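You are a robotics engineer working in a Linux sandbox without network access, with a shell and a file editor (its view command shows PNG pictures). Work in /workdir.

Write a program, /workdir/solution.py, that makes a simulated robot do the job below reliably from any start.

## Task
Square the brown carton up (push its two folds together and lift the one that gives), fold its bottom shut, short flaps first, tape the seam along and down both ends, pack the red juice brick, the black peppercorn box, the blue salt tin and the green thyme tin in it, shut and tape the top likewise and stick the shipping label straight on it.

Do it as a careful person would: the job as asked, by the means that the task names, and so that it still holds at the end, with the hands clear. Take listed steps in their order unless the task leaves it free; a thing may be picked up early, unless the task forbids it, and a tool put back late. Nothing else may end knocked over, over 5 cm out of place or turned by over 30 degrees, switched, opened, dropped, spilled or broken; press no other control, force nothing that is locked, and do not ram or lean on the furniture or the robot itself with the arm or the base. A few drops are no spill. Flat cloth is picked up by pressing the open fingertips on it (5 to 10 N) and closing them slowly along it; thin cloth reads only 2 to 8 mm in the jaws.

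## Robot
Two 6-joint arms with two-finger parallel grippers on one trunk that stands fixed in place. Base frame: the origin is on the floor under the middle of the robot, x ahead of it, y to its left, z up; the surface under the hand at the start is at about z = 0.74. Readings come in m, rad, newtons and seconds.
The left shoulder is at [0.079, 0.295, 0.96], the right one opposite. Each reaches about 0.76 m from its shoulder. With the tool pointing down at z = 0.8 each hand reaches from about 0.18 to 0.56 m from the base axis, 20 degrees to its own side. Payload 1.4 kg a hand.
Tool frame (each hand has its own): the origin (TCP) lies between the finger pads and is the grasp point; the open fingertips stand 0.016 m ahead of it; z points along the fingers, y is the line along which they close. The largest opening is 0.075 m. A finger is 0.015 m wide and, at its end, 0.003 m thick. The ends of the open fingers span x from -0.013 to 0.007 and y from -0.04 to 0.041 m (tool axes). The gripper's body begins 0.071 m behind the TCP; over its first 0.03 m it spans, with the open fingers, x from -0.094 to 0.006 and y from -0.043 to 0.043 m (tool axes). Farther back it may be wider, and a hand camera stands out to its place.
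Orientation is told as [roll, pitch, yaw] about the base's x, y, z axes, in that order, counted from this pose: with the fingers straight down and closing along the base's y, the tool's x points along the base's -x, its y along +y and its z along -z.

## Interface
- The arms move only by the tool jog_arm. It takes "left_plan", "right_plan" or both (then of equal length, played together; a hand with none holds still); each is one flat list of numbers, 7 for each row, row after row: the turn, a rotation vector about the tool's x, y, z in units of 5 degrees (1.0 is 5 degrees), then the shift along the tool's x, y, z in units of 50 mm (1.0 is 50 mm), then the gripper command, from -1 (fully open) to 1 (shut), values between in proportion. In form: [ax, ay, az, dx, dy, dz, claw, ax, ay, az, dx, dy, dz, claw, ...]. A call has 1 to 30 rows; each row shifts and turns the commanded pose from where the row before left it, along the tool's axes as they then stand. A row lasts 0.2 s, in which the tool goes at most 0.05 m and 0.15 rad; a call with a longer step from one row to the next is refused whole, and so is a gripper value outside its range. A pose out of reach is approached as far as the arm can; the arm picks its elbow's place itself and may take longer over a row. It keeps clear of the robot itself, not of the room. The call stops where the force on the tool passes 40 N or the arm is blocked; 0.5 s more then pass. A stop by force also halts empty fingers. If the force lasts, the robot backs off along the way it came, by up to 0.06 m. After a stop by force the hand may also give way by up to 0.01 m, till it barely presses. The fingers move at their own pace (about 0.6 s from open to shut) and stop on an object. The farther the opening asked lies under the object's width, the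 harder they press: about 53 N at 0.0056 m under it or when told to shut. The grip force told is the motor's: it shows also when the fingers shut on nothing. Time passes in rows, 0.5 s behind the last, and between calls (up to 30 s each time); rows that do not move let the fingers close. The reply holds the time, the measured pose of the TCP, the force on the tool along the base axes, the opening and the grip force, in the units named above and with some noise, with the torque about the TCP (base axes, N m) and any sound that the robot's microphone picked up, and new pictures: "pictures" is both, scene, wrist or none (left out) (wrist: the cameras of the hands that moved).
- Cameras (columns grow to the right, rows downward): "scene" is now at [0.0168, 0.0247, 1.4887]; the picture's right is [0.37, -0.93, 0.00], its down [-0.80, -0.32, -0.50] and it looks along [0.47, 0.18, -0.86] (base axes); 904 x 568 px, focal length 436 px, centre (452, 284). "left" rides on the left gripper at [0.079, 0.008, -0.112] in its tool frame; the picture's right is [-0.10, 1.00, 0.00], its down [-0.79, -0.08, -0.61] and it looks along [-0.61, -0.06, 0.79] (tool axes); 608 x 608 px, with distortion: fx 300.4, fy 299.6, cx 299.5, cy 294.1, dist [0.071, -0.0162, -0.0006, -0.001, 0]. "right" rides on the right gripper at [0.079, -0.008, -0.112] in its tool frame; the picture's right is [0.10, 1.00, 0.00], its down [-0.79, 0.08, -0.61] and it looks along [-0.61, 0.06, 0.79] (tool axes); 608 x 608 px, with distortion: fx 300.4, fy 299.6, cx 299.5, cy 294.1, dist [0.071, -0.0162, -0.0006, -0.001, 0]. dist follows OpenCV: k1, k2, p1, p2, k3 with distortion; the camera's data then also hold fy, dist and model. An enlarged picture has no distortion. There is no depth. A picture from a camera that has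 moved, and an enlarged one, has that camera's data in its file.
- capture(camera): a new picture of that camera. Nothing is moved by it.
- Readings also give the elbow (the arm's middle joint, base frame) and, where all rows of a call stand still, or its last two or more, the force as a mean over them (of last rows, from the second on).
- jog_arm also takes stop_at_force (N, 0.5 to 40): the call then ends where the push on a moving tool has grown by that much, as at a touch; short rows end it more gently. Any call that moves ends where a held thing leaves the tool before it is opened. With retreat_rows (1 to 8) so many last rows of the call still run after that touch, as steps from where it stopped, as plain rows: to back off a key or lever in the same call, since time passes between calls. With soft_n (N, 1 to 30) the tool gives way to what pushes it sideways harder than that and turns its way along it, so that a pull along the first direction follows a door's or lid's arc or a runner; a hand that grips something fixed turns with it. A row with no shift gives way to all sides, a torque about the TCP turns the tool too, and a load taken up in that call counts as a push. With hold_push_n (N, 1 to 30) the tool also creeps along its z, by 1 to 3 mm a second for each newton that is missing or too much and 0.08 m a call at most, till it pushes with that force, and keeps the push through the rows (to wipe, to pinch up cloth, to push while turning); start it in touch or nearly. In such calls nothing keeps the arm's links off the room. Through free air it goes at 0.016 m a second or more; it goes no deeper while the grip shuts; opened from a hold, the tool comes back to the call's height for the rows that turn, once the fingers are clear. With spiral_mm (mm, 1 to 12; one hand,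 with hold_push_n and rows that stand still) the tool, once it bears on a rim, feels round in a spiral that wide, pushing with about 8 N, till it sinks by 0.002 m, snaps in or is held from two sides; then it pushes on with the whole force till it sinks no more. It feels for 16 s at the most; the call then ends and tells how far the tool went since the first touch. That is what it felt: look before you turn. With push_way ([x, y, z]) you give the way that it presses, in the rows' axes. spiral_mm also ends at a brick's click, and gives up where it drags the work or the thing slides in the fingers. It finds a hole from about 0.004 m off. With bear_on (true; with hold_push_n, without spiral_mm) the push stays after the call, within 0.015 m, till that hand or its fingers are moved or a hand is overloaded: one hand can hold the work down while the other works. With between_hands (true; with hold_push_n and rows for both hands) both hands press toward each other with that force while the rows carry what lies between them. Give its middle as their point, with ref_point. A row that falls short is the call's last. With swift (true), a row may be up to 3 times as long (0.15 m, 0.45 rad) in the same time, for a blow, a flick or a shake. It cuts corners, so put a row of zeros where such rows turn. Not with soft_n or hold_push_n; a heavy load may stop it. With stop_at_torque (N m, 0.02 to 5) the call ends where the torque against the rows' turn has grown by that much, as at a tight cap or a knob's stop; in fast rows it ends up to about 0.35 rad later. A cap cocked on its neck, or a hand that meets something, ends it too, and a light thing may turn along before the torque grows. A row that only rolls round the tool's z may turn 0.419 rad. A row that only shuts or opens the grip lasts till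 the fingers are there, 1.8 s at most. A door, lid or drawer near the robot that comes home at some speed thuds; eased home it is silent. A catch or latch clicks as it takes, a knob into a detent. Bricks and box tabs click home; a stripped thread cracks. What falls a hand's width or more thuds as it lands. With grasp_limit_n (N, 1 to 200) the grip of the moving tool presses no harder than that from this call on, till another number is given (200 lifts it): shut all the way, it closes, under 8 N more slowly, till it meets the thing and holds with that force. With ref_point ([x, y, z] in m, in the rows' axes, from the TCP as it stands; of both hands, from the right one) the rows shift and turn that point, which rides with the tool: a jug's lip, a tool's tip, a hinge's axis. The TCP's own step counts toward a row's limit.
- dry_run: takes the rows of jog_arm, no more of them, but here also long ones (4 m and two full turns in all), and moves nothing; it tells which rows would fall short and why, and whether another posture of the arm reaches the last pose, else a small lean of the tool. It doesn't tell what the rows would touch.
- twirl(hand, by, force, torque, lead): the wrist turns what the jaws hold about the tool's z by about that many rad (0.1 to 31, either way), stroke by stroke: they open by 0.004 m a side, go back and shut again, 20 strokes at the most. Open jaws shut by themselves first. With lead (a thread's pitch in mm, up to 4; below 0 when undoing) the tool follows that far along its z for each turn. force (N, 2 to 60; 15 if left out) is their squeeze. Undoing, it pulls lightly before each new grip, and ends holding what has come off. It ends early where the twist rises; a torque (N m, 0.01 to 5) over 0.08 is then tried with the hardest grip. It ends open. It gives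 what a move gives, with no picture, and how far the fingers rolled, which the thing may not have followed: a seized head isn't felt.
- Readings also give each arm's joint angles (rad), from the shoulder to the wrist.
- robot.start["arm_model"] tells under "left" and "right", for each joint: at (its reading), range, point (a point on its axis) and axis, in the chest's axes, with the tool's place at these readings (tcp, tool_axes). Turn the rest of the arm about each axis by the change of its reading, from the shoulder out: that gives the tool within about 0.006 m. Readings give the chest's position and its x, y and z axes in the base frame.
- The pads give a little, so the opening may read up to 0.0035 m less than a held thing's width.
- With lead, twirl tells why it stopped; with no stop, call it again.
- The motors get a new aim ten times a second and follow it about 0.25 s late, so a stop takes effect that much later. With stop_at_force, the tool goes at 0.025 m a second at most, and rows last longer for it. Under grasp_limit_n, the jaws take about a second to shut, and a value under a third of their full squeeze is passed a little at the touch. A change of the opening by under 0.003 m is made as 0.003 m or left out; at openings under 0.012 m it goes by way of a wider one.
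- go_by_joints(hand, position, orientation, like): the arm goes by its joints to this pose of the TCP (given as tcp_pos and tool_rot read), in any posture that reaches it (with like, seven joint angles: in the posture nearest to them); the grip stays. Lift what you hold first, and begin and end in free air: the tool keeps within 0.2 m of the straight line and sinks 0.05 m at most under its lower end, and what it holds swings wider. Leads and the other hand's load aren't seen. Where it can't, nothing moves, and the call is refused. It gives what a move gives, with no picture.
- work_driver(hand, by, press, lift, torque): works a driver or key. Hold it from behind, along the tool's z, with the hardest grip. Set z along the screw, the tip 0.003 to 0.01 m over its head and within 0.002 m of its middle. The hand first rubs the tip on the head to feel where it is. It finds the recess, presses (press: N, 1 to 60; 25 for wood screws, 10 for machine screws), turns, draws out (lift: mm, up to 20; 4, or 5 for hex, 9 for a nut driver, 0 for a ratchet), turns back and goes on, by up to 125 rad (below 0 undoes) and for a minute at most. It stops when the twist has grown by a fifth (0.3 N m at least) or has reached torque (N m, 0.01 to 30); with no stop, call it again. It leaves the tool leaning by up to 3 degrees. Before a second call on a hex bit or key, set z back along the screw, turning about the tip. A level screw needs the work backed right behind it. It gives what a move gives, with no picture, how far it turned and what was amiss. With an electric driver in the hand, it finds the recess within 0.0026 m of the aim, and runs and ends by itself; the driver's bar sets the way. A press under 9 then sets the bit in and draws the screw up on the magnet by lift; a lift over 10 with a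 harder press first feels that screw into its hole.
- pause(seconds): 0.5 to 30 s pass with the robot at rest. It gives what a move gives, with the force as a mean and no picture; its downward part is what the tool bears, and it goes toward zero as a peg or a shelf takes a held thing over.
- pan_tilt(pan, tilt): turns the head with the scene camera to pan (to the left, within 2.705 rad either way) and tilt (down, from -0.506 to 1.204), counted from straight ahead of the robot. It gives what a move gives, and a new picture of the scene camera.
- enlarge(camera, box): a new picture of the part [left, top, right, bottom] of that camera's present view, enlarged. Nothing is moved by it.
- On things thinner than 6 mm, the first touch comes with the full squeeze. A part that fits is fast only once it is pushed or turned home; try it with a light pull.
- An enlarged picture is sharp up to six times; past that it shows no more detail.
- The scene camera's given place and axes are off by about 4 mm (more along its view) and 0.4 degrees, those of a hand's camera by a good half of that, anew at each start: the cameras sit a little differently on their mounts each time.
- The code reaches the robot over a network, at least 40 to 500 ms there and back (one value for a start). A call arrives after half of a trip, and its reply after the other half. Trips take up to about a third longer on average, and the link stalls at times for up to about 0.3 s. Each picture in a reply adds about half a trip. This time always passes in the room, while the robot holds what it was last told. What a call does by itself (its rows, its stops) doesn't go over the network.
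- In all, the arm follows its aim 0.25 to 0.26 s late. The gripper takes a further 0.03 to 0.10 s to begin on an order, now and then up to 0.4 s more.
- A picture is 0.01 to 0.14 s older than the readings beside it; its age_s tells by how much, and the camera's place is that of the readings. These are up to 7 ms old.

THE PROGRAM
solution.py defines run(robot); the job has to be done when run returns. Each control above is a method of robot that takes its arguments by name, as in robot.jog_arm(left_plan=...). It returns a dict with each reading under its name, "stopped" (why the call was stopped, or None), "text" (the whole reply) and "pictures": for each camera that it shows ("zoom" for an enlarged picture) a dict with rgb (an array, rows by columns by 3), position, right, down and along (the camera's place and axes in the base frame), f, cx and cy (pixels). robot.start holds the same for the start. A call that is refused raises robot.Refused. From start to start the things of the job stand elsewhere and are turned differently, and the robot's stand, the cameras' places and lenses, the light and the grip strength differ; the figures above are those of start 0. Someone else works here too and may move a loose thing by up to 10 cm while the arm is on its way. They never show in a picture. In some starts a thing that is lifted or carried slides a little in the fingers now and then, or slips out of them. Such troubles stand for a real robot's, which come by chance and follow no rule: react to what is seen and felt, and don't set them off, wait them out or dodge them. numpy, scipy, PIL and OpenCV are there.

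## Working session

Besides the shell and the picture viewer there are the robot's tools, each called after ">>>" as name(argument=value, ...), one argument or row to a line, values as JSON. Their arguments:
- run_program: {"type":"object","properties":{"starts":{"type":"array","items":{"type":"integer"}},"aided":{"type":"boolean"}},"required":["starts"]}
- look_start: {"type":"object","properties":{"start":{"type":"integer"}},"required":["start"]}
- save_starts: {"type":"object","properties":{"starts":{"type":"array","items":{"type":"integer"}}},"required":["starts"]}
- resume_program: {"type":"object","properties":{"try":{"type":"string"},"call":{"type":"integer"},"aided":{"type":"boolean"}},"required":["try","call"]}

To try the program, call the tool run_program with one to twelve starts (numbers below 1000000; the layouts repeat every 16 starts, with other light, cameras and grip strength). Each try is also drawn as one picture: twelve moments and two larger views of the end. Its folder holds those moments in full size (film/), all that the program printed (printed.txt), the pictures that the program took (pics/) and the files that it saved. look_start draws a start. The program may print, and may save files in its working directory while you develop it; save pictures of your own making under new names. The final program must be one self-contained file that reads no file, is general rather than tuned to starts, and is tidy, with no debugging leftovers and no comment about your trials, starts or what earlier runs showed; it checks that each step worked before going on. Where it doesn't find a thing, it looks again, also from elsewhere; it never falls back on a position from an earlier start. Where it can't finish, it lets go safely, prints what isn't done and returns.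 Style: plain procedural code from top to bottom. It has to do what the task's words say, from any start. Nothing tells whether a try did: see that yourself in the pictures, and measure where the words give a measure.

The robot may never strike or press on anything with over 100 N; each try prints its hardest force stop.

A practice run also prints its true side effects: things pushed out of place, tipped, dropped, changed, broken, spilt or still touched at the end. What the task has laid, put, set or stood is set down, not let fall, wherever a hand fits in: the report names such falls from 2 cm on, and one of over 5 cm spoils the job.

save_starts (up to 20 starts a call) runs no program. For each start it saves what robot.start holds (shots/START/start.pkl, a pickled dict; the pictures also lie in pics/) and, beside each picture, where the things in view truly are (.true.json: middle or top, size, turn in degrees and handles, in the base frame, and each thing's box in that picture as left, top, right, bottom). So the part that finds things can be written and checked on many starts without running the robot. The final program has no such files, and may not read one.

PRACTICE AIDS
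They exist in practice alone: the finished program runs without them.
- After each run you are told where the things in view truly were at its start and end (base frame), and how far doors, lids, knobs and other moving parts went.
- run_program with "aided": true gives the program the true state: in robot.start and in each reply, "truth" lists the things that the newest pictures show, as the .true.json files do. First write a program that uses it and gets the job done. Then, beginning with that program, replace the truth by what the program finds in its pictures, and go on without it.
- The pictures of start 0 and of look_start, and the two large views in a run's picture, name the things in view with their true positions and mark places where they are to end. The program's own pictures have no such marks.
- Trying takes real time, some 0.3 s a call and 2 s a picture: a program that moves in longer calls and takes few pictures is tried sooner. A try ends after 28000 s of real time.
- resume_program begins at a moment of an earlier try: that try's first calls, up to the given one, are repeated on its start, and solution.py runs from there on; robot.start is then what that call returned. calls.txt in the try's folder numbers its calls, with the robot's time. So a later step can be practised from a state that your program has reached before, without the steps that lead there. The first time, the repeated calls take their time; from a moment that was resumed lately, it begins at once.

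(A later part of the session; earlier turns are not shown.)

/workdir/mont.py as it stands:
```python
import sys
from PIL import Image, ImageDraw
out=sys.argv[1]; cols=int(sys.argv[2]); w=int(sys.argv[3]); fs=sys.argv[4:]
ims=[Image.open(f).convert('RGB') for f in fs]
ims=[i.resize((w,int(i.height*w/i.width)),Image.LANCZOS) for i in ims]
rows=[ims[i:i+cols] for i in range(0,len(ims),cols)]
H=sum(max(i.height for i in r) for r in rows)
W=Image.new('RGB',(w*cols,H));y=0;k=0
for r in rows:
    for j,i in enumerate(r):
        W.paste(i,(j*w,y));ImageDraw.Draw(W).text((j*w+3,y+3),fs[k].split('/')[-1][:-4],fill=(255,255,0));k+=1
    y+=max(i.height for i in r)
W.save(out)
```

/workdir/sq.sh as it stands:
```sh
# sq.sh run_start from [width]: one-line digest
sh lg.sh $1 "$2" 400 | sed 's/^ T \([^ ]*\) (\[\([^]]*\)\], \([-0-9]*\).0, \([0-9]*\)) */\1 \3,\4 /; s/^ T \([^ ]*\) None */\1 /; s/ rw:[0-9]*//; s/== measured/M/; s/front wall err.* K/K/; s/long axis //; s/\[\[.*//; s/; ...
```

```bash
cd /workdir && awk '/T pinned/{f=1} /TROUBLE/{if(f)exit} f' runs/090_start26/log.txt | grep -v '^#' | sed 's/  */ /g; s/(\[0[^]]*\], /(/; s/ rw:[0-9]*//; s/\[ /[/g; s/ \]/]/g' | awk '/^ T/{printf "%s", $0; next}{print}' | cut -c1-150;  awk '/T held/{f=1} /measured/{if(f)exit} f' runs/090_start26/log.txt | tail -14 | sed 's/  */ /g' | cut -c1-150; grep -A4 'STEP lock' runs/090_start26/log.txt
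```

```text
 T pinned (-79.0, 3) bbf:-81 lw:3 l [-0.102 -0.064 0.002] [1. 0.1 -13.3] r [-0.054 -0.198 0.07] [-1.7 1.6 -8.8]
 T lead 15 0 (-79.0, 3) bbf:-84 lw:12 l [-0.101 -0.064 0.002] [0.8 -0.8 -13.9] r [-0.048 -0.194 0.096] [-1. 1.6 4.7]
 T lead 30 0 (-79.0, 1) bbf:-84 lw:24 l [-0.102 -0.064 0.001] [0.7 -1.5 -14.2] r [-0.048 -0.18 0.13] [-1.1 2.6 5.]
 T lead 45 0 (-79.0, 0) bbf:-84 lw:38 l [-0.102 -0.064 0.] [0.9 -2.4 -14.8] r [-0.048 -0.157 0.163] [-0.7 4. 3.]
 T lead 60 0 (-79.0, 0) bbf:-84 lw:55 l [-0.102 -0.064 0.] [0.9 -3. -15.1] r [-0.049 -0.126 0.193] [-0.1 5.6 -0.5]
 T lead 75 0 (-79.0, 0) bbf:-84 lw:72 l [-0.102 -0.064 0.] [0.8 -3.4 -15.4] r [-0.05 -0.087 0.212] [0.5 6.7 -3.1]
 T lead 90 0 (-79.0, 0) bbf:-84 lw:89 l [-0.102 -0.064 0.] [0.8 -3.6 -15.4] r [-0.052 -0.042 0.22] [0.6 6. -4.3]
 T lead 102 0 (-79.0, 0) bbf:-85 l [-0.102 -0.064 0.] [0.8 -3.4 -15.3] r [-0.053 -0.008 0.217] [0.7 5.5 -4.9]
 T back (-79.0, 0) bbf:-84 lw:57 l [-0.101 -0.062 0.] [0.1 0.7 -12.7] r [-0.049 -0.125 0.195] [0.1 0.5 -4.4]
 T lead 72 0 (-81.0, 0) bbf:-85 lw:68 l [-0.03 0.113 0.001] [-0. -5.3 -6.9] r [-0.051 -0.095 0.209] [0.5 3.6 -7.3]
 T lead 88 0 (-81.0, 0) bbf:-84 lw:87 l [-0.03 0.113 0.001] [0. -6.4 -6.9] r [-0.052 -0.049 0.22] [0.5 4.3 -9.5]
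 T lead 102 0 (-81.0, 1) bbf:-84 lw:103 l [-0.03 0.112 0.002] [0. -7.2 -6.9] r [-0.052 -0.008 0.217] [0.5 4. -10.8]
 T lead 116 0 (-80.0, 0) bbf:-85 lw:120 l [-0.028 0.158 0.075] [0.1 1.2 1.7] r [-0.054 0.025 0.199] [0.2 0.2 -10.6]
 T lead 127 0 (-81.0, 0) bbf:-86 lw:132 l [-0.028 0.17 0.066] [-0.3 -2.4 1.7] r [-0.053 0.039 0.18] [0.5 1.2 -11.5]
 T lead 138 0 (-82.0, 1) bbf:-86 lw:135 l [-0.026 0.178 0.061] [-0.8 -4.8 2.] r [-0.054 0.048 0.175] [2.5 6.2 -19.]
 T lead 138 2 (-82.0, 1) bbf:-86 lw:135 l [-0.026 0.179 0.06] [-0.9 -4.9 2.] r [-0.054 0.049 0.175] [2.4 6.3 -20.7]
 T lead 138 4 (-82.0, 1) bbf:-86 lw:135 l [-0.026 0.179 0.06] [-0.9 -4.9 2.] r [-0.054 0.049 0.175] [2.3 6.3 -22.6]
 T lead 138 6 (-82.0, 1) bbf:-86 lw:135 l [-0.026 0.179 0.06] [-0.9 -4.9 2.] r [-0.054 0.048 0.174] [2.4 6.3 -24.5]
 T lead 138 8 (-82.0, 1) bbf:-86 lw:135 l [-0.026 0.179 0.06] [-0.9 -4.9 2.] r [-0.054 0.048 0.172] [2.1 5.9 -25.6]
#274 t=425.6 l p=[ 0.4243 -0.0088 0.9757] F=[-0.2 -4.7 -1.8] o=0.0347 | r p=[ 0.4029 -0.0689 0.9082] F=[ 0. 2.9 -3.6] o=0.0745
 T fold ([0.386, -0.127, 0.869], -20.0, 90) bbf:30 lbf:101 lw:87 rbf:99 rw:87
 l [-0.005 0.043 -0.107] [-1.4 -4.5 1.8] r [-0.004 -0.021 -0.04 ] [0.9 2.8 3.6]
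#275 t=426.6 l p=[ 0.4201 -0.021 0.9663] F=[-0.3 -4.7 -4.1] o=0.0344 | r p=[ 0.4022 -0.0709 0.9076] F=[-0.3 2.3 -3.6] o=0.0745
 T fold ([0.385, -0.129, 0.869], -20.0, 90) bbf:49 ftf:2 lbf:101 lw:87 rbf:99 rw:87
 l [-0.005 0.03 -0.098] [-1.3 -4.6 4.1] r [-0.004 -0.023 -0.039] [1. 2.1 3.6]
#276 t=428.6 r p=[ 0.3992 -0.0696 1.0163] F=[-0.7 -0.1 0.1] o=0.0745
#277 t=431.7 r p=[ 0.3137 -0.3808 1.1409] F=[ 0.1 -0.2 0.2] o=0.0745
#278 t=433.5 l p=[ 0.4137 -0.0232 0.9075] F=[ 0.1 -3. -2.8] o=0.0347
 T over ([0.371, -0.188, 0.869], -17.0, 90) bbf:5 lbf:60 lw:89 rbf:66 rw:89
 l [ 0.001 0.026 -0.039] [-1.1 -2.8 2.8] r [-0.021 -0.345 -0.272] [-0.1 -0.2 -0.2]
#279 t=435.5 l p=[0.4265 0.0016 1.0122] F=[-0.7 2.5 1.6] o=0.0347
#280 t=438.5 l p=[0.2324 0.3486 1.2122] F=[-1. 1.1 -0.3] o=0.0347
 shares [0.16 0.08]
STEP lock_short_flaps 256 398
  chose right [(0, 0), np.float64(-20.0), np.float64(0.025), 90] 0.008 {}
  chose left [(45, 45), 0, np.float64(0.012), -90] 0.0077 {'reach': ((0.08), 0, [-1.0, -0.2, 2.2, 0.3, 0.4, -2.0])}
  chose left [(55, 55), 15, 0, -90] -0.0001 {'arm': ((-0.0), 7)}
#257 t=402.2 r p=[ 0.4518 -0.088   0.9873] F=[-0.1  0.4 -0.6] o=0.0745
```

```bash
cd /workdir && ls runs/090_start26/fit_* | tr '\n' ' ' | sed 's/runs.090_start26.//g'; python mont.py v/m.png 3 520 runs/090_start26/pics/22[12]_zoom.png runs/090_start26/pics/25[56]_zoom.png runs/090_start26/pics/284_zoom.png runs/088_start22/pics/35[01]_zoom.png runs/088_start22/pics/37[01]_zoom.png runs/090_start26/pics/20[78]_zoom.png 2>&1 | tail -1; ls runs/090_start26/pics/2*zoom.png runs/088_start22/pics/3*zoom.png | sed 's/.*pics.//' | tr '\n' ' '
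```

```text
fit_018_carton.jpg fit_048_carton.jpg fit_049_carton.jpg fit_080_carton.jpg fit_092_gun.jpg fit_109_gun.jpg fit_110.jpg fit_123.jpg fit_207.jpg fit_221.jpg fit_238.jpg fit_255.jpg fit_284.jpg fit_302.jpg fit_320.jpg FileNotFoundError: [Errno 2] No such file or directory: 'runs/090_start26/pics/22[12]_zoom.png'
306_zoom.png 320_zoom.png 338_zoom.png 355_zoom.png 383_zoom.png 229_zoom.png 230_zoom.png 231_zoom.png 232_zoom.png 233_zoom.png 234_zoom.png 235_zoom.png 250_zoom.png 268_zoom.png 286_zoom.png 
```

```bash
cd /workdir && R=runs/090_start26/pics; ls $R/3*zoom.png | sed 's/.*pics.//' | tr '\n' ' '; python mont.py v/m.png 3 520 $R/235_zoom.png $R/250_zoom.png $R/286_zoom.png $(ls $R/3*zoom.png | sed -n 3p) runs/088_start22/pics/383_zoom.png $(ls runs/088_start22/pics/4*zoom.png | tail -1)
```

```text
313_zoom.png 314_zoom.png 315_zoom.png 316_zoom.png 331_zoom.png 332_zoom.png 333_zoom.png 334_zoom.png 349_zoom.png 350_zoom.png 351_zoom.png 352_zoom.png 
```

View /workdir/v/m.png

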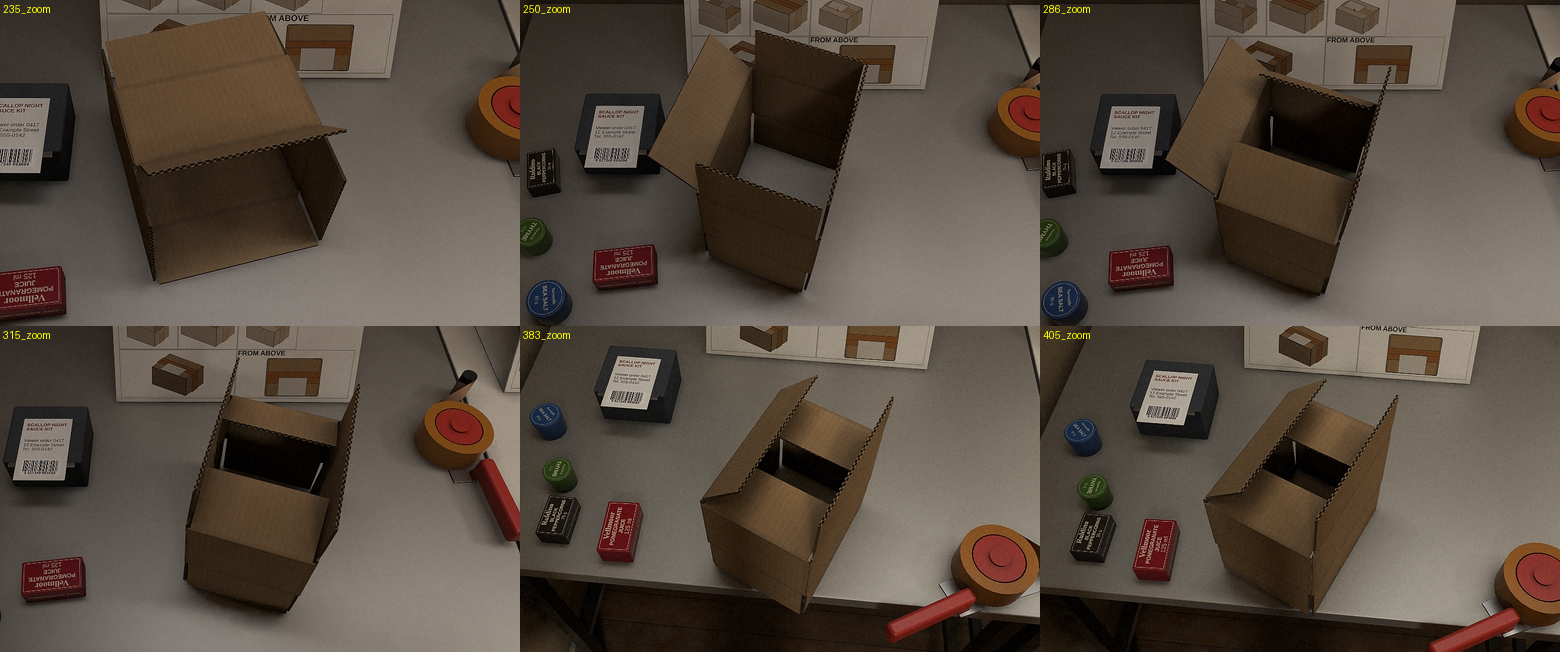

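```bash
cd /workdir; wc -l src/*; cat b.sh; cat mm.sh; cat src/a_arm.py
```

```text
   297 src/a_arm.py
   133 src/b_see.py
   173 src/c_find.py
   219 src/d_square.py
    67 src/e_gun.py
   178 src/f_fold.py
    89 src/g_tape.py
    98 src/h_pack.py
    46 src/i_label.py
    38 src/j_run.py
    48 src/z_dev.py
  1386 total
# b.sh [last step] [run mark]
L=${1:-99}; [ $# -gt 0 ] && shift; python mk.py src/*.py "$@"; sed -i "s/^LAST = 99/LAST = $L/" solution.py; python -m pyflakes solution.py 2>/dev/null; python -c "import solution"
# mm.sh mark last run... : mock runs, two at a time, one line each
m=$1; l=$2; shift; shift
printf '%s\n' "$@" | OMP_NUM_THREADS=1 OPENBLAS_NUM_THREADS=1 xargs -P2 -I{} sh -c "python mock.py {} $m $l > /tmp/mock_{}.txt 2>&1"
for r in "$@"; do echo "$r: $(sed 's/  */ /g; s/\[ /[/g; s/ \]/]/g' /tmp/mock_$r.txt | grep -v ^Stopped | tr '\n' '|' | cut -c1-${W:-900})"; done
import itertools
import re
import cv2
import numpy as np
from scipy.spatial.transform import Rotation
HANDS = ('left', 'right')
OTHER = {'left': 'right', 'right': 'left'}
TABLE = 0.74
D = np.pi / 180
S = {}
class Failed(Exception): pass
def V(*a): return np.array(a, float)
X, Y, Z = np.eye(3)
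DOWN = np.diag([-1., 1., -1.])
def norm(v): return np.linalg.norm(v, axis=-1)
def unit(v): return np.asarray(v, float) / norm(v)[..., None]
def expm(w): return cv2.Rodrigues(np.asarray(w, float))[0]
def logm(R): return Rotation.from_matrix(R).as_rotvec()
def rx(a): return expm(X * a)
def ry(a): return expm(Y * a)
def rz(a): return expm(Z * a)
def wrap(a): return (a + np.pi) % (2 * np.pi) - np.pi
def heading(v): return np.arctan2(v[1], v[0])
def level(a): return V(np.cos(a), np.sin(a), 0)
def axes(z, x):
    z = unit(z); x = unit(np.asarray(x, float) - np.dot(x, z) * z)
    return np.column_stack([x, np.cross(z, x), z])
def frame(R, p):
    T = np.eye(4); T[:3, :3] = R; T[:3, 3] = p
    return T
def inv(T): return frame(T[:3, :3].T, -T[:3, :3].T @ T[:3, 3])
def at(T, *p): return np.asarray(p[0] if len(p) == 1 else p, float) @ T[:3, :3].T + T[:3, 3]
def shifted(T, d): return frame(T[:3, :3], T[:3, 3] + d)
def between(a, b, t): return frame(a[:3, :3] @ expm(logm(a[:3, :3].T @ b[:3, :3]) * t), a[:3, 3] + (b[:3, 3] - a[:3, 3]) * t)
# ---- the arms; a pose is the frame of the fingertips
BASE = {'left': V(0.06, 0.3, 0.96), 'right': V(0.06, -0.3, 0.96)}
UPPER, FORE, FORE_BEND, LINK = 0.264, np.hypot(0.245, 0.06), np.arctan2(0.06, 0.245), 0.074
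TCP = V(0, 0, -0.016)
WRIST = V(-0.044, 0, -0.1823)
LOW = V(-2.58, -1.535, 0.035, -1.535, -1.535, -2.059)
HIGH = V(2.58, 2.059, 3.054, 1.535, 1.535, 2.059)
STIFF = V(80, 80, 80, 10, 10, 10)
SAG = 0.12
S['fix'] = {h: np.zeros(24) for h in HANDS}
def dot(a, b): return np.sum(a * b, -1)
def ideal_joints(hand, T):
    T = np.asarray(T); x, z = T[..., :3, 0], T[..., :3, 2]
    w = T[..., :3, 3] + T[..., :3, :3] @ WRIST - BASE[hand]
    turn = np.arctan2(w[..., 1], w[..., 0])
    out = np.stack([np.cos(turn), np.sin(turn), 0 * turn], -1)
    swing = np.arcsin(np.clip(dot(z, np.cross(Z, out)), -1, 1))
    dip = np.arctan2(-z[..., 2], dot(z, out))
    r, h = dot(w, out) - 0.02 - LINK * np.cos(dip), w[..., 2] + LINK * np.sin(dip)
    d = np.hypot(r, h)
    bend = np.arccos(np.clip((d * d - UPPER ** 2 - FORE ** 2) / (2 * UPPER * FORE), -1, 1))
    shoulder = np.arctan2(r, h) - np.arctan2(FORE * np.sin(bend), UPPER + FORE * np.cos(bend))
    x0 = -np.sin(dip)[..., None] * out - np.cos(dip)[..., None] * Z
    q = np.stack([turn, shoulder, bend + FORE_BEND, wrap(dip + np.pi / 2 - shoulder - bend - FORE_BEND), swing, np.arctan2(dot(np.cross(x0, x), z), dot(x0, x))], -1)
    return q, d
def ideal_links(hand, q):
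    q = np.asarray(q, float)[..., None]; c, s = np.cos, np.sin
    out = c(q[..., 0, :]) * X + s(q[..., 0, :]) * Y
    lean = lambda a: s(a) * out + c(a) * Z
    a = q[..., 1, :] + q[..., 2, :]; b = a + q[..., 3, :]
    shoulder = BASE[hand] + 0.02 * out
    elbow = shoulder + UPPER * lean(q[..., 1, :])
    f = elbow + FORE * lean(a - FORE_BEND); w = f + LINK * lean(b)
    z = lean(b) * c(q[..., 4, :]) + np.cross(Z, out) * s(q[..., 4, :]); x0 = lean(b + np.pi / 2)
    x = x0 * c(q[..., 5, :]) + np.cross(z, x0) * s(q[..., 5, :])
    T = np.zeros(q.shape[:-2] + (4, 4)); T[..., 3, 3] = 1
    T[..., :3, :3] = np.stack([x, np.cross(z, x), z], -1); T[..., :3, 3] = w - T[..., :3, :3] @ WRIST
    balls = [shoulder + (elbow - shoulder) * t for t in (0.5, 0.75, 1)] + [f - t * lean(a) for t in (0.22, 0.16, 0.11, 0.055, 0)] + [w - 0.062 * x0, (w + f) / 2 - 0.03 * x0]
    return T, np.stack(balls, -2)
ARM_RADII = V(0.05, 0.05, 0.05, 0.048, 0.042, 0.038, 0.036, 0.04, 0.042, 0.03)
def nudge(x): return frame(expm(x[:3]), x[3:])
def slack(q, fix):
    """How far the joints truly stand from their readings: a fixed part and the sag under the arm's weight."""
    a = q[..., 1] + q[..., 2]; b = a + q[..., 3]
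    wrist = 1.1 * np.sin(b); elbow = wrist + 4.4 * np.sin(a - FORE_BEND)
    load = np.stack([0 * a, elbow + 7.8 * np.sin(q[..., 1]), elbow, wrist, 0.43 * np.cos(b) * np.sin(q[..., 4]), 0 * a], -1)
    return fix[:6] + (SAG + fix[6:12]) * load / STIFF
def seat(hand, fix): return shifted(nudge(fix[12:18]), BASE[hand] - expm(fix[12:15]) @ BASE[hand])
def links(hand, q, fix=None):
    """True poses for joint readings, and the middles of the balls that cover the arm."""
    fix = S['fix'][hand] if fix is None else fix; q = np.asarray(q, float)
    T, arm = ideal_links(hand, q + slack(q, fix)); B = seat(hand, fix)
    return B @ T, at(B, arm)
def fk(hand, q): return links(hand, q)[0]
def ik(hand, T):
    """Joint readings for true poses, and how far (rad) they keep from the arm's limits."""
    q, d = ideal_joints(hand, inv(seat(hand, S['fix'][hand])) @ np.asarray(T)); q = q - slack(q - slack(q, S['fix'][hand]), S['fix'][hand])
    return q, np.minimum(np.minimum(q - LOW, HIGH - q).min(-1), (UPPER + FORE - d) * 10)
FINGER = np.array([(0.002, 0.001, -0.003, 0.003), (-0.008, 0.001, -0.003, 0.003), (0.001, 0.002, -0.016, 0.004), (-0.014, 0.002, -0.016, 0.004), (0, 0.003, -0.031, 0.005), (-0.022, 0.003, -0.031, 0.005),
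                   (-0.002, 0.007, -0.051, 0.008), (-0.02, 0.007, -0.051, 0.008), (-0.038, 0.007, -0.051, 0.008), (-0.006, 0.014, -0.076, 0.014), (-0.04, 0.014, -0.076, 0.014), (-0.078, 0.012, -0.079, 0.013)])
PALM = np.array([(-0.044, 0, -0.182, 0.033), (-0.044, 0, -0.146, 0.031), (0.085, 0, -0.138, 0.02), (0.055, 0, -0.143, 0.013), (0.033, 0, -0.145, 0.012), (0.01, 0, -0.147, 0.012)]
                + [(x, y, -0.103, 0.017) for x in (-0.078, -0.044, -0.01) for y in (-0.028, 0, 0.028)])
def hand_balls(width, held=None):
    one = FINGER + V(0, width / 2, 0, 0)
    return np.vstack([np.stack([one, one * V(1, -1, 1, 1)], 1).reshape(-1, 4), PALM] + ([] if held is None else [held]))
def balls(hand, q, width=None):
    T, arm = links(hand, q)
    b = hand_balls(S['width'][hand] if width is None else width, S['held'][hand])
    return np.concatenate([b[:, :3] @ np.swapaxes(T[..., :3, :3], -1, -2) + T[..., None, :3, 3], arm], -2), np.r_[b[:, 3], ARM_RADII]
def carry(hand, T, b): S['held'][hand] = None if b is None else np.column_stack([at(T, b[:, :3]), b[:, 3]])
def box(T, *size): return T, V(*size) / 2
def box_gap(b, P):
    d = np.abs((P - b[0][..., None, :3, 3]) @ b[0][..., :3, :3]) - b[1]
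    return norm(np.maximum(d, 0)) + np.minimum(d.max(-1), 0)
def gap(hand, q, width=None, touch=(), skip=(), tips=16, other=None, carton=None):
    """The least room (m) round the arm. The fingertips may touch the things in touch; those in skip don't count."""
    P, r = balls(hand, q, width); least = np.full(P.shape[:-2], 1.0)
    for name, boxes in {**S['things'], **({'carton': carton} if carton else {})}.items():
        if name in skip: continue
        k = tips if name in touch else 0
        for b in boxes: least = np.minimum(least, (box_gap(b, P[..., k:, :]) - r[k:]).min(-1))
    if 'arm' not in skip:
        O, o = balls(OTHER[hand], np.reshape([joints(OTHER[hand]), S['aim'][OTHER[hand]]] if other is None else other, (-1, 6))); O, o = O.reshape(-1, 3), np.tile(o, len(O))
        d2 = dot(P, P)[..., None] + dot(O, O) - 2 * P @ O.T
        least = np.minimum(least, (np.sqrt(np.maximum(d2, 0)) - r[:, None] - o).min((-1, -2)) - 0.005)
    n = len(r) - len(ARM_RADII)
    own = norm(P[..., :n, None, :] - np.concatenate([P[..., n:n + 3, :], np.broadcast_to(BASE[hand], P[..., :1, :].shape)], -2)[..., None, :, :]) - r[:n, None] - 0.05
    return np.minimum(least, own.min((-1, -2)))
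def jacobian(hand, q, point=V(0, 0, 0)):
    T = fk(hand, q + 1e-4 * np.vstack([np.zeros(6), np.eye(6)]))
    p = T[:, :3, 3] + T[:, :3, :3] @ point
    return np.hstack([p[1:] - p[0], logm(T[1:, :3, :3] @ T[0, :3, :3].T)]).T / 1e-4
def give(hand, q, force, point=V(0, 0, 0)):
    """How far the soft joints yield while the hand pushes with this force, short of where the robot deems the arm blocked."""
    J = jacobian(hand, q, point)[:3]; yielded = J.T @ force / STIFF
    return yielded * min(1, 0.1 / (norm(J @ yielded) + 1e-9))
def droop(hand, Q):
    """How far the joints yield under what the hand holds."""
    return np.array([give(hand, q, *S['load'][hand]) if S['load'][hand] else 0 * q for q in Q])
def felt(hand, point=V(0, 0, 0)):
    q = joints(hand)
    return np.linalg.lstsq(jacobian(hand, q, point)[:3].T / STIFF[:, None], S['aim'][hand] - q, rcond=None)[0]
# ---- calls
def reading(hand):
    r = S['last']; R = Rotation.from_euler('xyz', r[hand + '_tool_rot']).as_matrix() @ DOWN
    return frame(R, r[hand + '_tcp_pos'] - R @ TCP)
def pose(hand): return fk(hand, joints(hand))
def tip(hand): return pose(hand)[:3, 3]
def joints(hand): return ideal_joints(hand, reading(hand))[0]
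def opening(hand): return S['last'][hand + '_opening']
def begin(robot):
    S.update(robot=robot, last=robot.start, n=0, heard='', adrift=set(), held={h: None for h in HANDS}, load={h: None for h in HANDS}, taken={h: None for h in HANDS}, rng=np.random.default_rng(0), head=np.zeros(6), at={}, kind={})
    S['mount'] = {h: inv(reading(h)) @ camera_frame(robot.start['pictures'][h]) for h in HANDS if h in robot.start['pictures']}; S['size'] = 904, 568
    S['aim'], S['sent'] = [{h: joints(h) for h in HANDS} for _ in range(2)]
    S['width'] = {h: min(opening(h), 0.075) for h in HANDS}
    S['things'] = {'table': [box(frame(np.eye(3), (0.5, 0, TABLE - 0.1)), 3, 3, 0.2)], 'plate': [box(frame(np.eye(3), (0, 0, 0.87)), 0.314, 0.82, 0.05)],
                   'mast': [box(frame(np.eye(3), (-0.04, 0, 1.25)), 0.08, 0.08, 0.7)]}
def call(name, **kw):
    S['n'] += 1  # dev
    try: r = getattr(S['robot'], name)(**kw)
    except S['robot'].Refused as error: raise Failed('the robot refuses: %s' % error)
    if 'left_tcp_pos' in r: S['last'] = r
    S['heard'] += ' '.join(re.findall('heard:(.*)', r['text']))
    truth()  # dev
    return r
def note(hand, sent): S['sent'][hand] = sent; S['aim'][hand] = sent - droop(hand, [sent - droop(hand, [sent])[0]])[0]
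def play(ways, speed=0.24, widths=None, rest=0, **kw):
    """Send the arms' aims through lists of joint angles of equal length."""
    S['width'].update(widths or {})
    ways = {h: np.vstack([S['sent'][h], np.clip(w + droop(h, w), LOW + V(0, 0, 0.4, 0, 0, 0) + 0.02, HIGH - 0.02)]) for h, w in ways.items()}
    n = len(next(iter(ways.values()))); fine = np.linspace(0, n - 1, 8 * n - 7)
    along = lambda w, t: np.stack([np.interp(t, np.arange(n), c) for c in w.T], -1)
    cost = np.full(len(fine) - 1, 1e-6)
    for h, w in ways.items():
        Q = along(w, fine); T = fk(h, Q)
        turn = norm(logm(np.swapaxes(T[:-1, :3, :3], 1, 2) @ T[1:, :3, :3]))
        cost = np.max([cost, norm(np.diff(T[:, :3, 3] + T[:, :3, :3] @ TCP, axis=0)) / 0.2 / speed, turn / min(0.14, speed * 1.2), np.abs(np.diff(Q, axis=0)).max(1) / 0.2], 0)
    total = np.r_[0, np.cumsum(cost)]
    times = np.r_[np.interp(np.linspace(0, total[-1], int(np.ceil(total[-1] * 1.03)) + 1), total, fine), [n - 1] * rest]
    ways = {h: along(w, times) for h, w in ways.items()}
    for i in range(0, len(times) - 1, 30):
        plans = {}
        for h, w in ways.items():
            T = ideal_links(h, w[i:i + 31])[0] @ frame(np.eye(3), TCP); step = np.linalg.inv(T[:-1]) @ T[1:]
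            claw = np.full(len(step), np.clip(1 - S['width'][h] / 0.0375, -1, 1))
            plans[h + '_plan'] = np.column_stack([logm(step[:, :3, :3]) / (5 * D), step[:, :3, 3] / 0.05, claw]).ravel().tolist()
        r = call('jog_arm', **plans, **kw)
        for h, w in ways.items(): note(h, w[i:i + 31][-1])
        extra = [l for l in r['text'].split('\n') if not l.startswith(('t:', 'left_', 'right_', 'chest', 'head', 'stops so far', 'left joints', 'right joints'))]  # dev
        P('#%d t=%.1f' % (S['n'], r['t']), ' | '.join('%s p=%s F=%s o=%.4f' % (h[0], tip(h), np.round(felt(h), 1), opening(h)) for h in ways), *extra)  # dev
        if r['stopped'] or 'out of reach' in r['text']:
            P('!!', r['stopped'])  # dev
            bearing = {h: [S['aim'][h]] for h in HANDS if h not in ways and norm(felt(h)) > 3}
            row = min(i + int(re.search(r'row (\d+)', r['stopped'] or r['text'])[1]), len(times) - 1)
            for h in HANDS if r['stopped'] else ways: note(h, joints(h) if r['stopped'] else ways[h][row]); S['adrift'].add(h)
            P('   ft', *[S['last'][h + '_ft_force'] for h in HANDS])  # dev
            if 'left the tool' in r['text'] and all(S['held'][h] is None for h in ways):
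                if bearing: play(bearing)
                return play({h: w[row:] for h, w in ways.items()}, speed, **kw)
            raise Failed(r['stopped'] or 'out of reach')
    return r
def line(hand, poses, start=None, step=0.012):
    """Joint angles along straight lines through the poses."""
    way, a = [], fk(hand, S['aim'][hand]) if start is None else start
    for b in poses:
        n = int(max(norm(b[:3, 3] - a[:3, 3]) / step, norm(logm(a[:3, :3].T @ b[:3, :3])) / 0.08)) + 1
        way += [between(a, b, (k + 1) / n) for k in range(n)]; a = b
    q, m = ik(hand, way)
    if m.min() < 0: P('UNREACHABLE', hand, q[m.argmin()], m.min())  # dev
    return q
def go(hand, *poses, speed=0.1, width=None, **kw):
    return play({hand: line(hand, poses)}, speed, None if width is None else {hand: width}, **kw)
def jaws(hand, width, **kw): return play({hand: [S['aim'][hand]]}, widths={hand: width}, **kw)
def bear(hand, T, force=0 * Z, point=0 * Z):
    """The aims with which the hand stands at these poses while it pushes with these forces."""
    q = ik(hand, np.reshape(T, (-1, 4, 4)))[0]
    return [a + give(hand, a, f, point) for a, f in zip(q, np.broadcast_to(force, (len(q), 3)))]
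def push(hand, T, force, speed=0.06, point=0 * Z, **kw): return play({hand: bear(hand, T, force, point)}, speed, **kw)
def servo(hand, T, times=2, speed=0.06, limit=15):
    """Go to a pose, making up for what the joints lag, with no more than this force."""
    goal = ik(hand, T)[0]; off = S['aim'][hand] - joints(hand)
    for i in range(times):
        if i: off = S['aim'][hand] - goal + 0.9 * (goal - joints(hand))
        force = norm(np.linalg.lstsq(jacobian(hand, goal)[:3].T / STIFF[:, None], off, rcond=None)[0])
        play({hand: [goal + off * min(1, limit / (force + 1e-9))]}, speed)
def route(hand, a, b, room=0.025, **kw):
    """A free way through joint space from a to b; near its ends it may be as tight as they are."""
    ends = gap(hand, np.array([a, b]), **kw); rng = S['rng']
    def free(u, v):
        Q = np.linspace(u, v, int(np.abs(u - v).max() / 0.04) + 2)
        need = np.minimum(room, np.minimum(ends[0] - 0.002 + 0.05 * norm(Q - a), ends[1] - 0.002 + 0.05 * norm(Q - b)))
        return (gap(hand, Q, **kw) >= need).all()
    if free(a, b): return [b]
    trees = [[(a, None)], [(b, None)]]
    def trace(node): return [] if node is None else trace(node[1]) + [node[0]]
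    for k in range(3000):
        one, two = trees[k % 2], trees[1 - k % 2]
        goal = np.clip(a + (b - a) * rng.random() + rng.normal(size=6) * rng.choice([0.2, 0.5, 1.0]) + V(0, -0.2, 0, 0, 0, 0), LOW + V(0.1, 0.8, 0.7, 0.1, 0.3, 0.1), HIGH - V(0.1, 0.1, 0.3, 0.1, 0.3, 0.1))
        near = min(one, key=lambda n: norm(n[0] - goal)); q = near[0] + (goal - near[0]) * min(1, 0.5 / norm(goal - near[0]))
        if not free(near[0], q): continue
        one.append((q, near)); meet = min(two, key=lambda n: norm(n[0] - q))
        if free(q, meet[0]):
            way = trace(one[-1]) + trace(meet)[::-1]; way = way[::-1] if k % 2 else way
            for _ in range(30):
                way = [p for u, v in zip(way, way[1:]) for p in ([u, (u + v) / 2] if len(way) < 6 else [u])] + [b]
                i, j = sorted(rng.choice(len(way), 2, replace=False))
                if j > i + 1 and free(way[i], way[j]): way = way[:i + 1] + way[j:]
            return way[1:]
    P('TROUBLE route', np.round(a, 2), np.round(b, 2), ends, why(hand, fk(hand, np.array([a, b])), 0.02, **kw), [f.name for f in __import__('traceback').extract_stack()[-5:-2]])  # dev
    raise Failed('no free way for the %s hand' % hand)
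def travel(hand, goal, width=None, speed=0.24, **kw):
    q = ik(hand, goal)[0] if np.ndim(goal) == 2 else goal
    wide = max(S['width'][hand], width or 0) if width is None or norm(q - S['aim'][hand]) < 0.8 else width
    play({hand: route(hand, S['aim'][hand], q, width=wide, **kw)}, speed, None if width is None else {hand: width})
    if hand in S['adrift']:
        T = ideal_links(hand, S['sent'][hand])[0]; S['adrift'].remove(hand)
        r = call('go_by_joints', hand=hand, position=at(T, TCP).tolist(), orientation=Rotation.from_matrix(T[:3, :3] @ DOWN).as_euler('xyz').tolist())
        P('sync', hand, np.round(felt(hand), 1), r['t'], r['text'][:150])  # dev
def ways(make, *ranges):
    """The lists of poses that make gives for all settings, and a small price for those that come later in their ranges."""
    index = list(itertools.product(*[range(len(r)) for r in ranges]))
    WHICH.append([[r[i] for r, i in zip(ranges, k)] for k in index])  # dev
    return np.array([make(*[r[i] for r, i in zip(ranges, k)]) for k in index]), np.sum(index, 1) * 3e-4, WHICH[-1]
def pick(hand, T, options, enough=0.02, **kw):
    """The best of these ways, laid into the frame T, and its room and reach as a share of enough."""
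    poses = T @ options[0]; q, m = ik(hand, poses)
    score = np.minimum(m.min(1) * 0.1, (1.5 - np.abs(np.diff(q, axis=1)).max((1, 2), initial=0)) * 0.1); ok = score > 0
    if ok.any(): score[ok] = np.minimum(score[ok], gap(hand, q[ok], **kw).min(1))
    score = np.minimum(score, enough) - ~ok; k = (score - options[1]).argmax()
    if not S.get('quiet'): P('  chose', hand, options[2][k], round(score[k], 4), why(hand, poses[k], enough, **kw))  # dev
    return poses[k], score[k] / enough
def aim_axes(lean, toward, camera):
    """Fingers tilted by lean from straight down toward a heading, with the camera on the side of another heading."""
    return expm(level(toward - np.pi / 2) * lean) @ rz(camera + np.pi) @ DOWN
def tool(lean, toward, camera, *p):
    """A pose with the fingers tilted from straight down toward a heading, and the camera so far round from that heading, in degrees."""
    return frame(aim_axes(lean * D, toward * D, (toward + camera) * D), p[0] if len(p) == 1 else p)
def place(x, y, turn): return frame(rz(turn), V(x, y, TABLE))
CORNERS = np.array(list(itertools.product((-1, 1), repeat=3)), float)
GRID = np.array(list(itertools.product(np.linspace(-1, 1, 7), np.linspace(-1, 1, 5), [0])))
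def clearance(boxes, own='carton'):
    """The least room between these boards and the other things."""
    P = np.vstack([at(T, GRID * half) for T, half in boxes])
    others = [b for name, group in S['things'].items() if name != own for b in group[name == 'table':]]
    O = np.vstack([at(T, CORNERS * half) for T, half in others])
    return min([box_gap(b, P).min() for b in others] + [box_gap(b, O).min() for b in boxes])
def inside(P):
    """How far these points keep from the table's edges."""
    return (TOP[1][:2] - np.abs(at(inv(S['at']['table']), P)[..., :2])).min()
def search(rate, choices, prices):
    """The choice with the best rating less its price; a rating is 1 at most."""
    best = -np.inf, None
    quiet = S.get('quiet'); S['quiet'] = True  # dev
    for k in np.argsort(prices):
        if 1 - prices[k] <= best[0]: break
        worst = 1
        for r in rate(choices[k]):
            worst = min(worst, r)
            if worst - prices[k] <= best[0]: break
        else: best = worst - prices[k], choices[k], worst
    S['quiet'] = quiet  # dev
    if not quiet: P('  search', np.round(best[2], 2), 'price %.2f' % (best[2] - best[0]))  # dev
    return best[1:]
```

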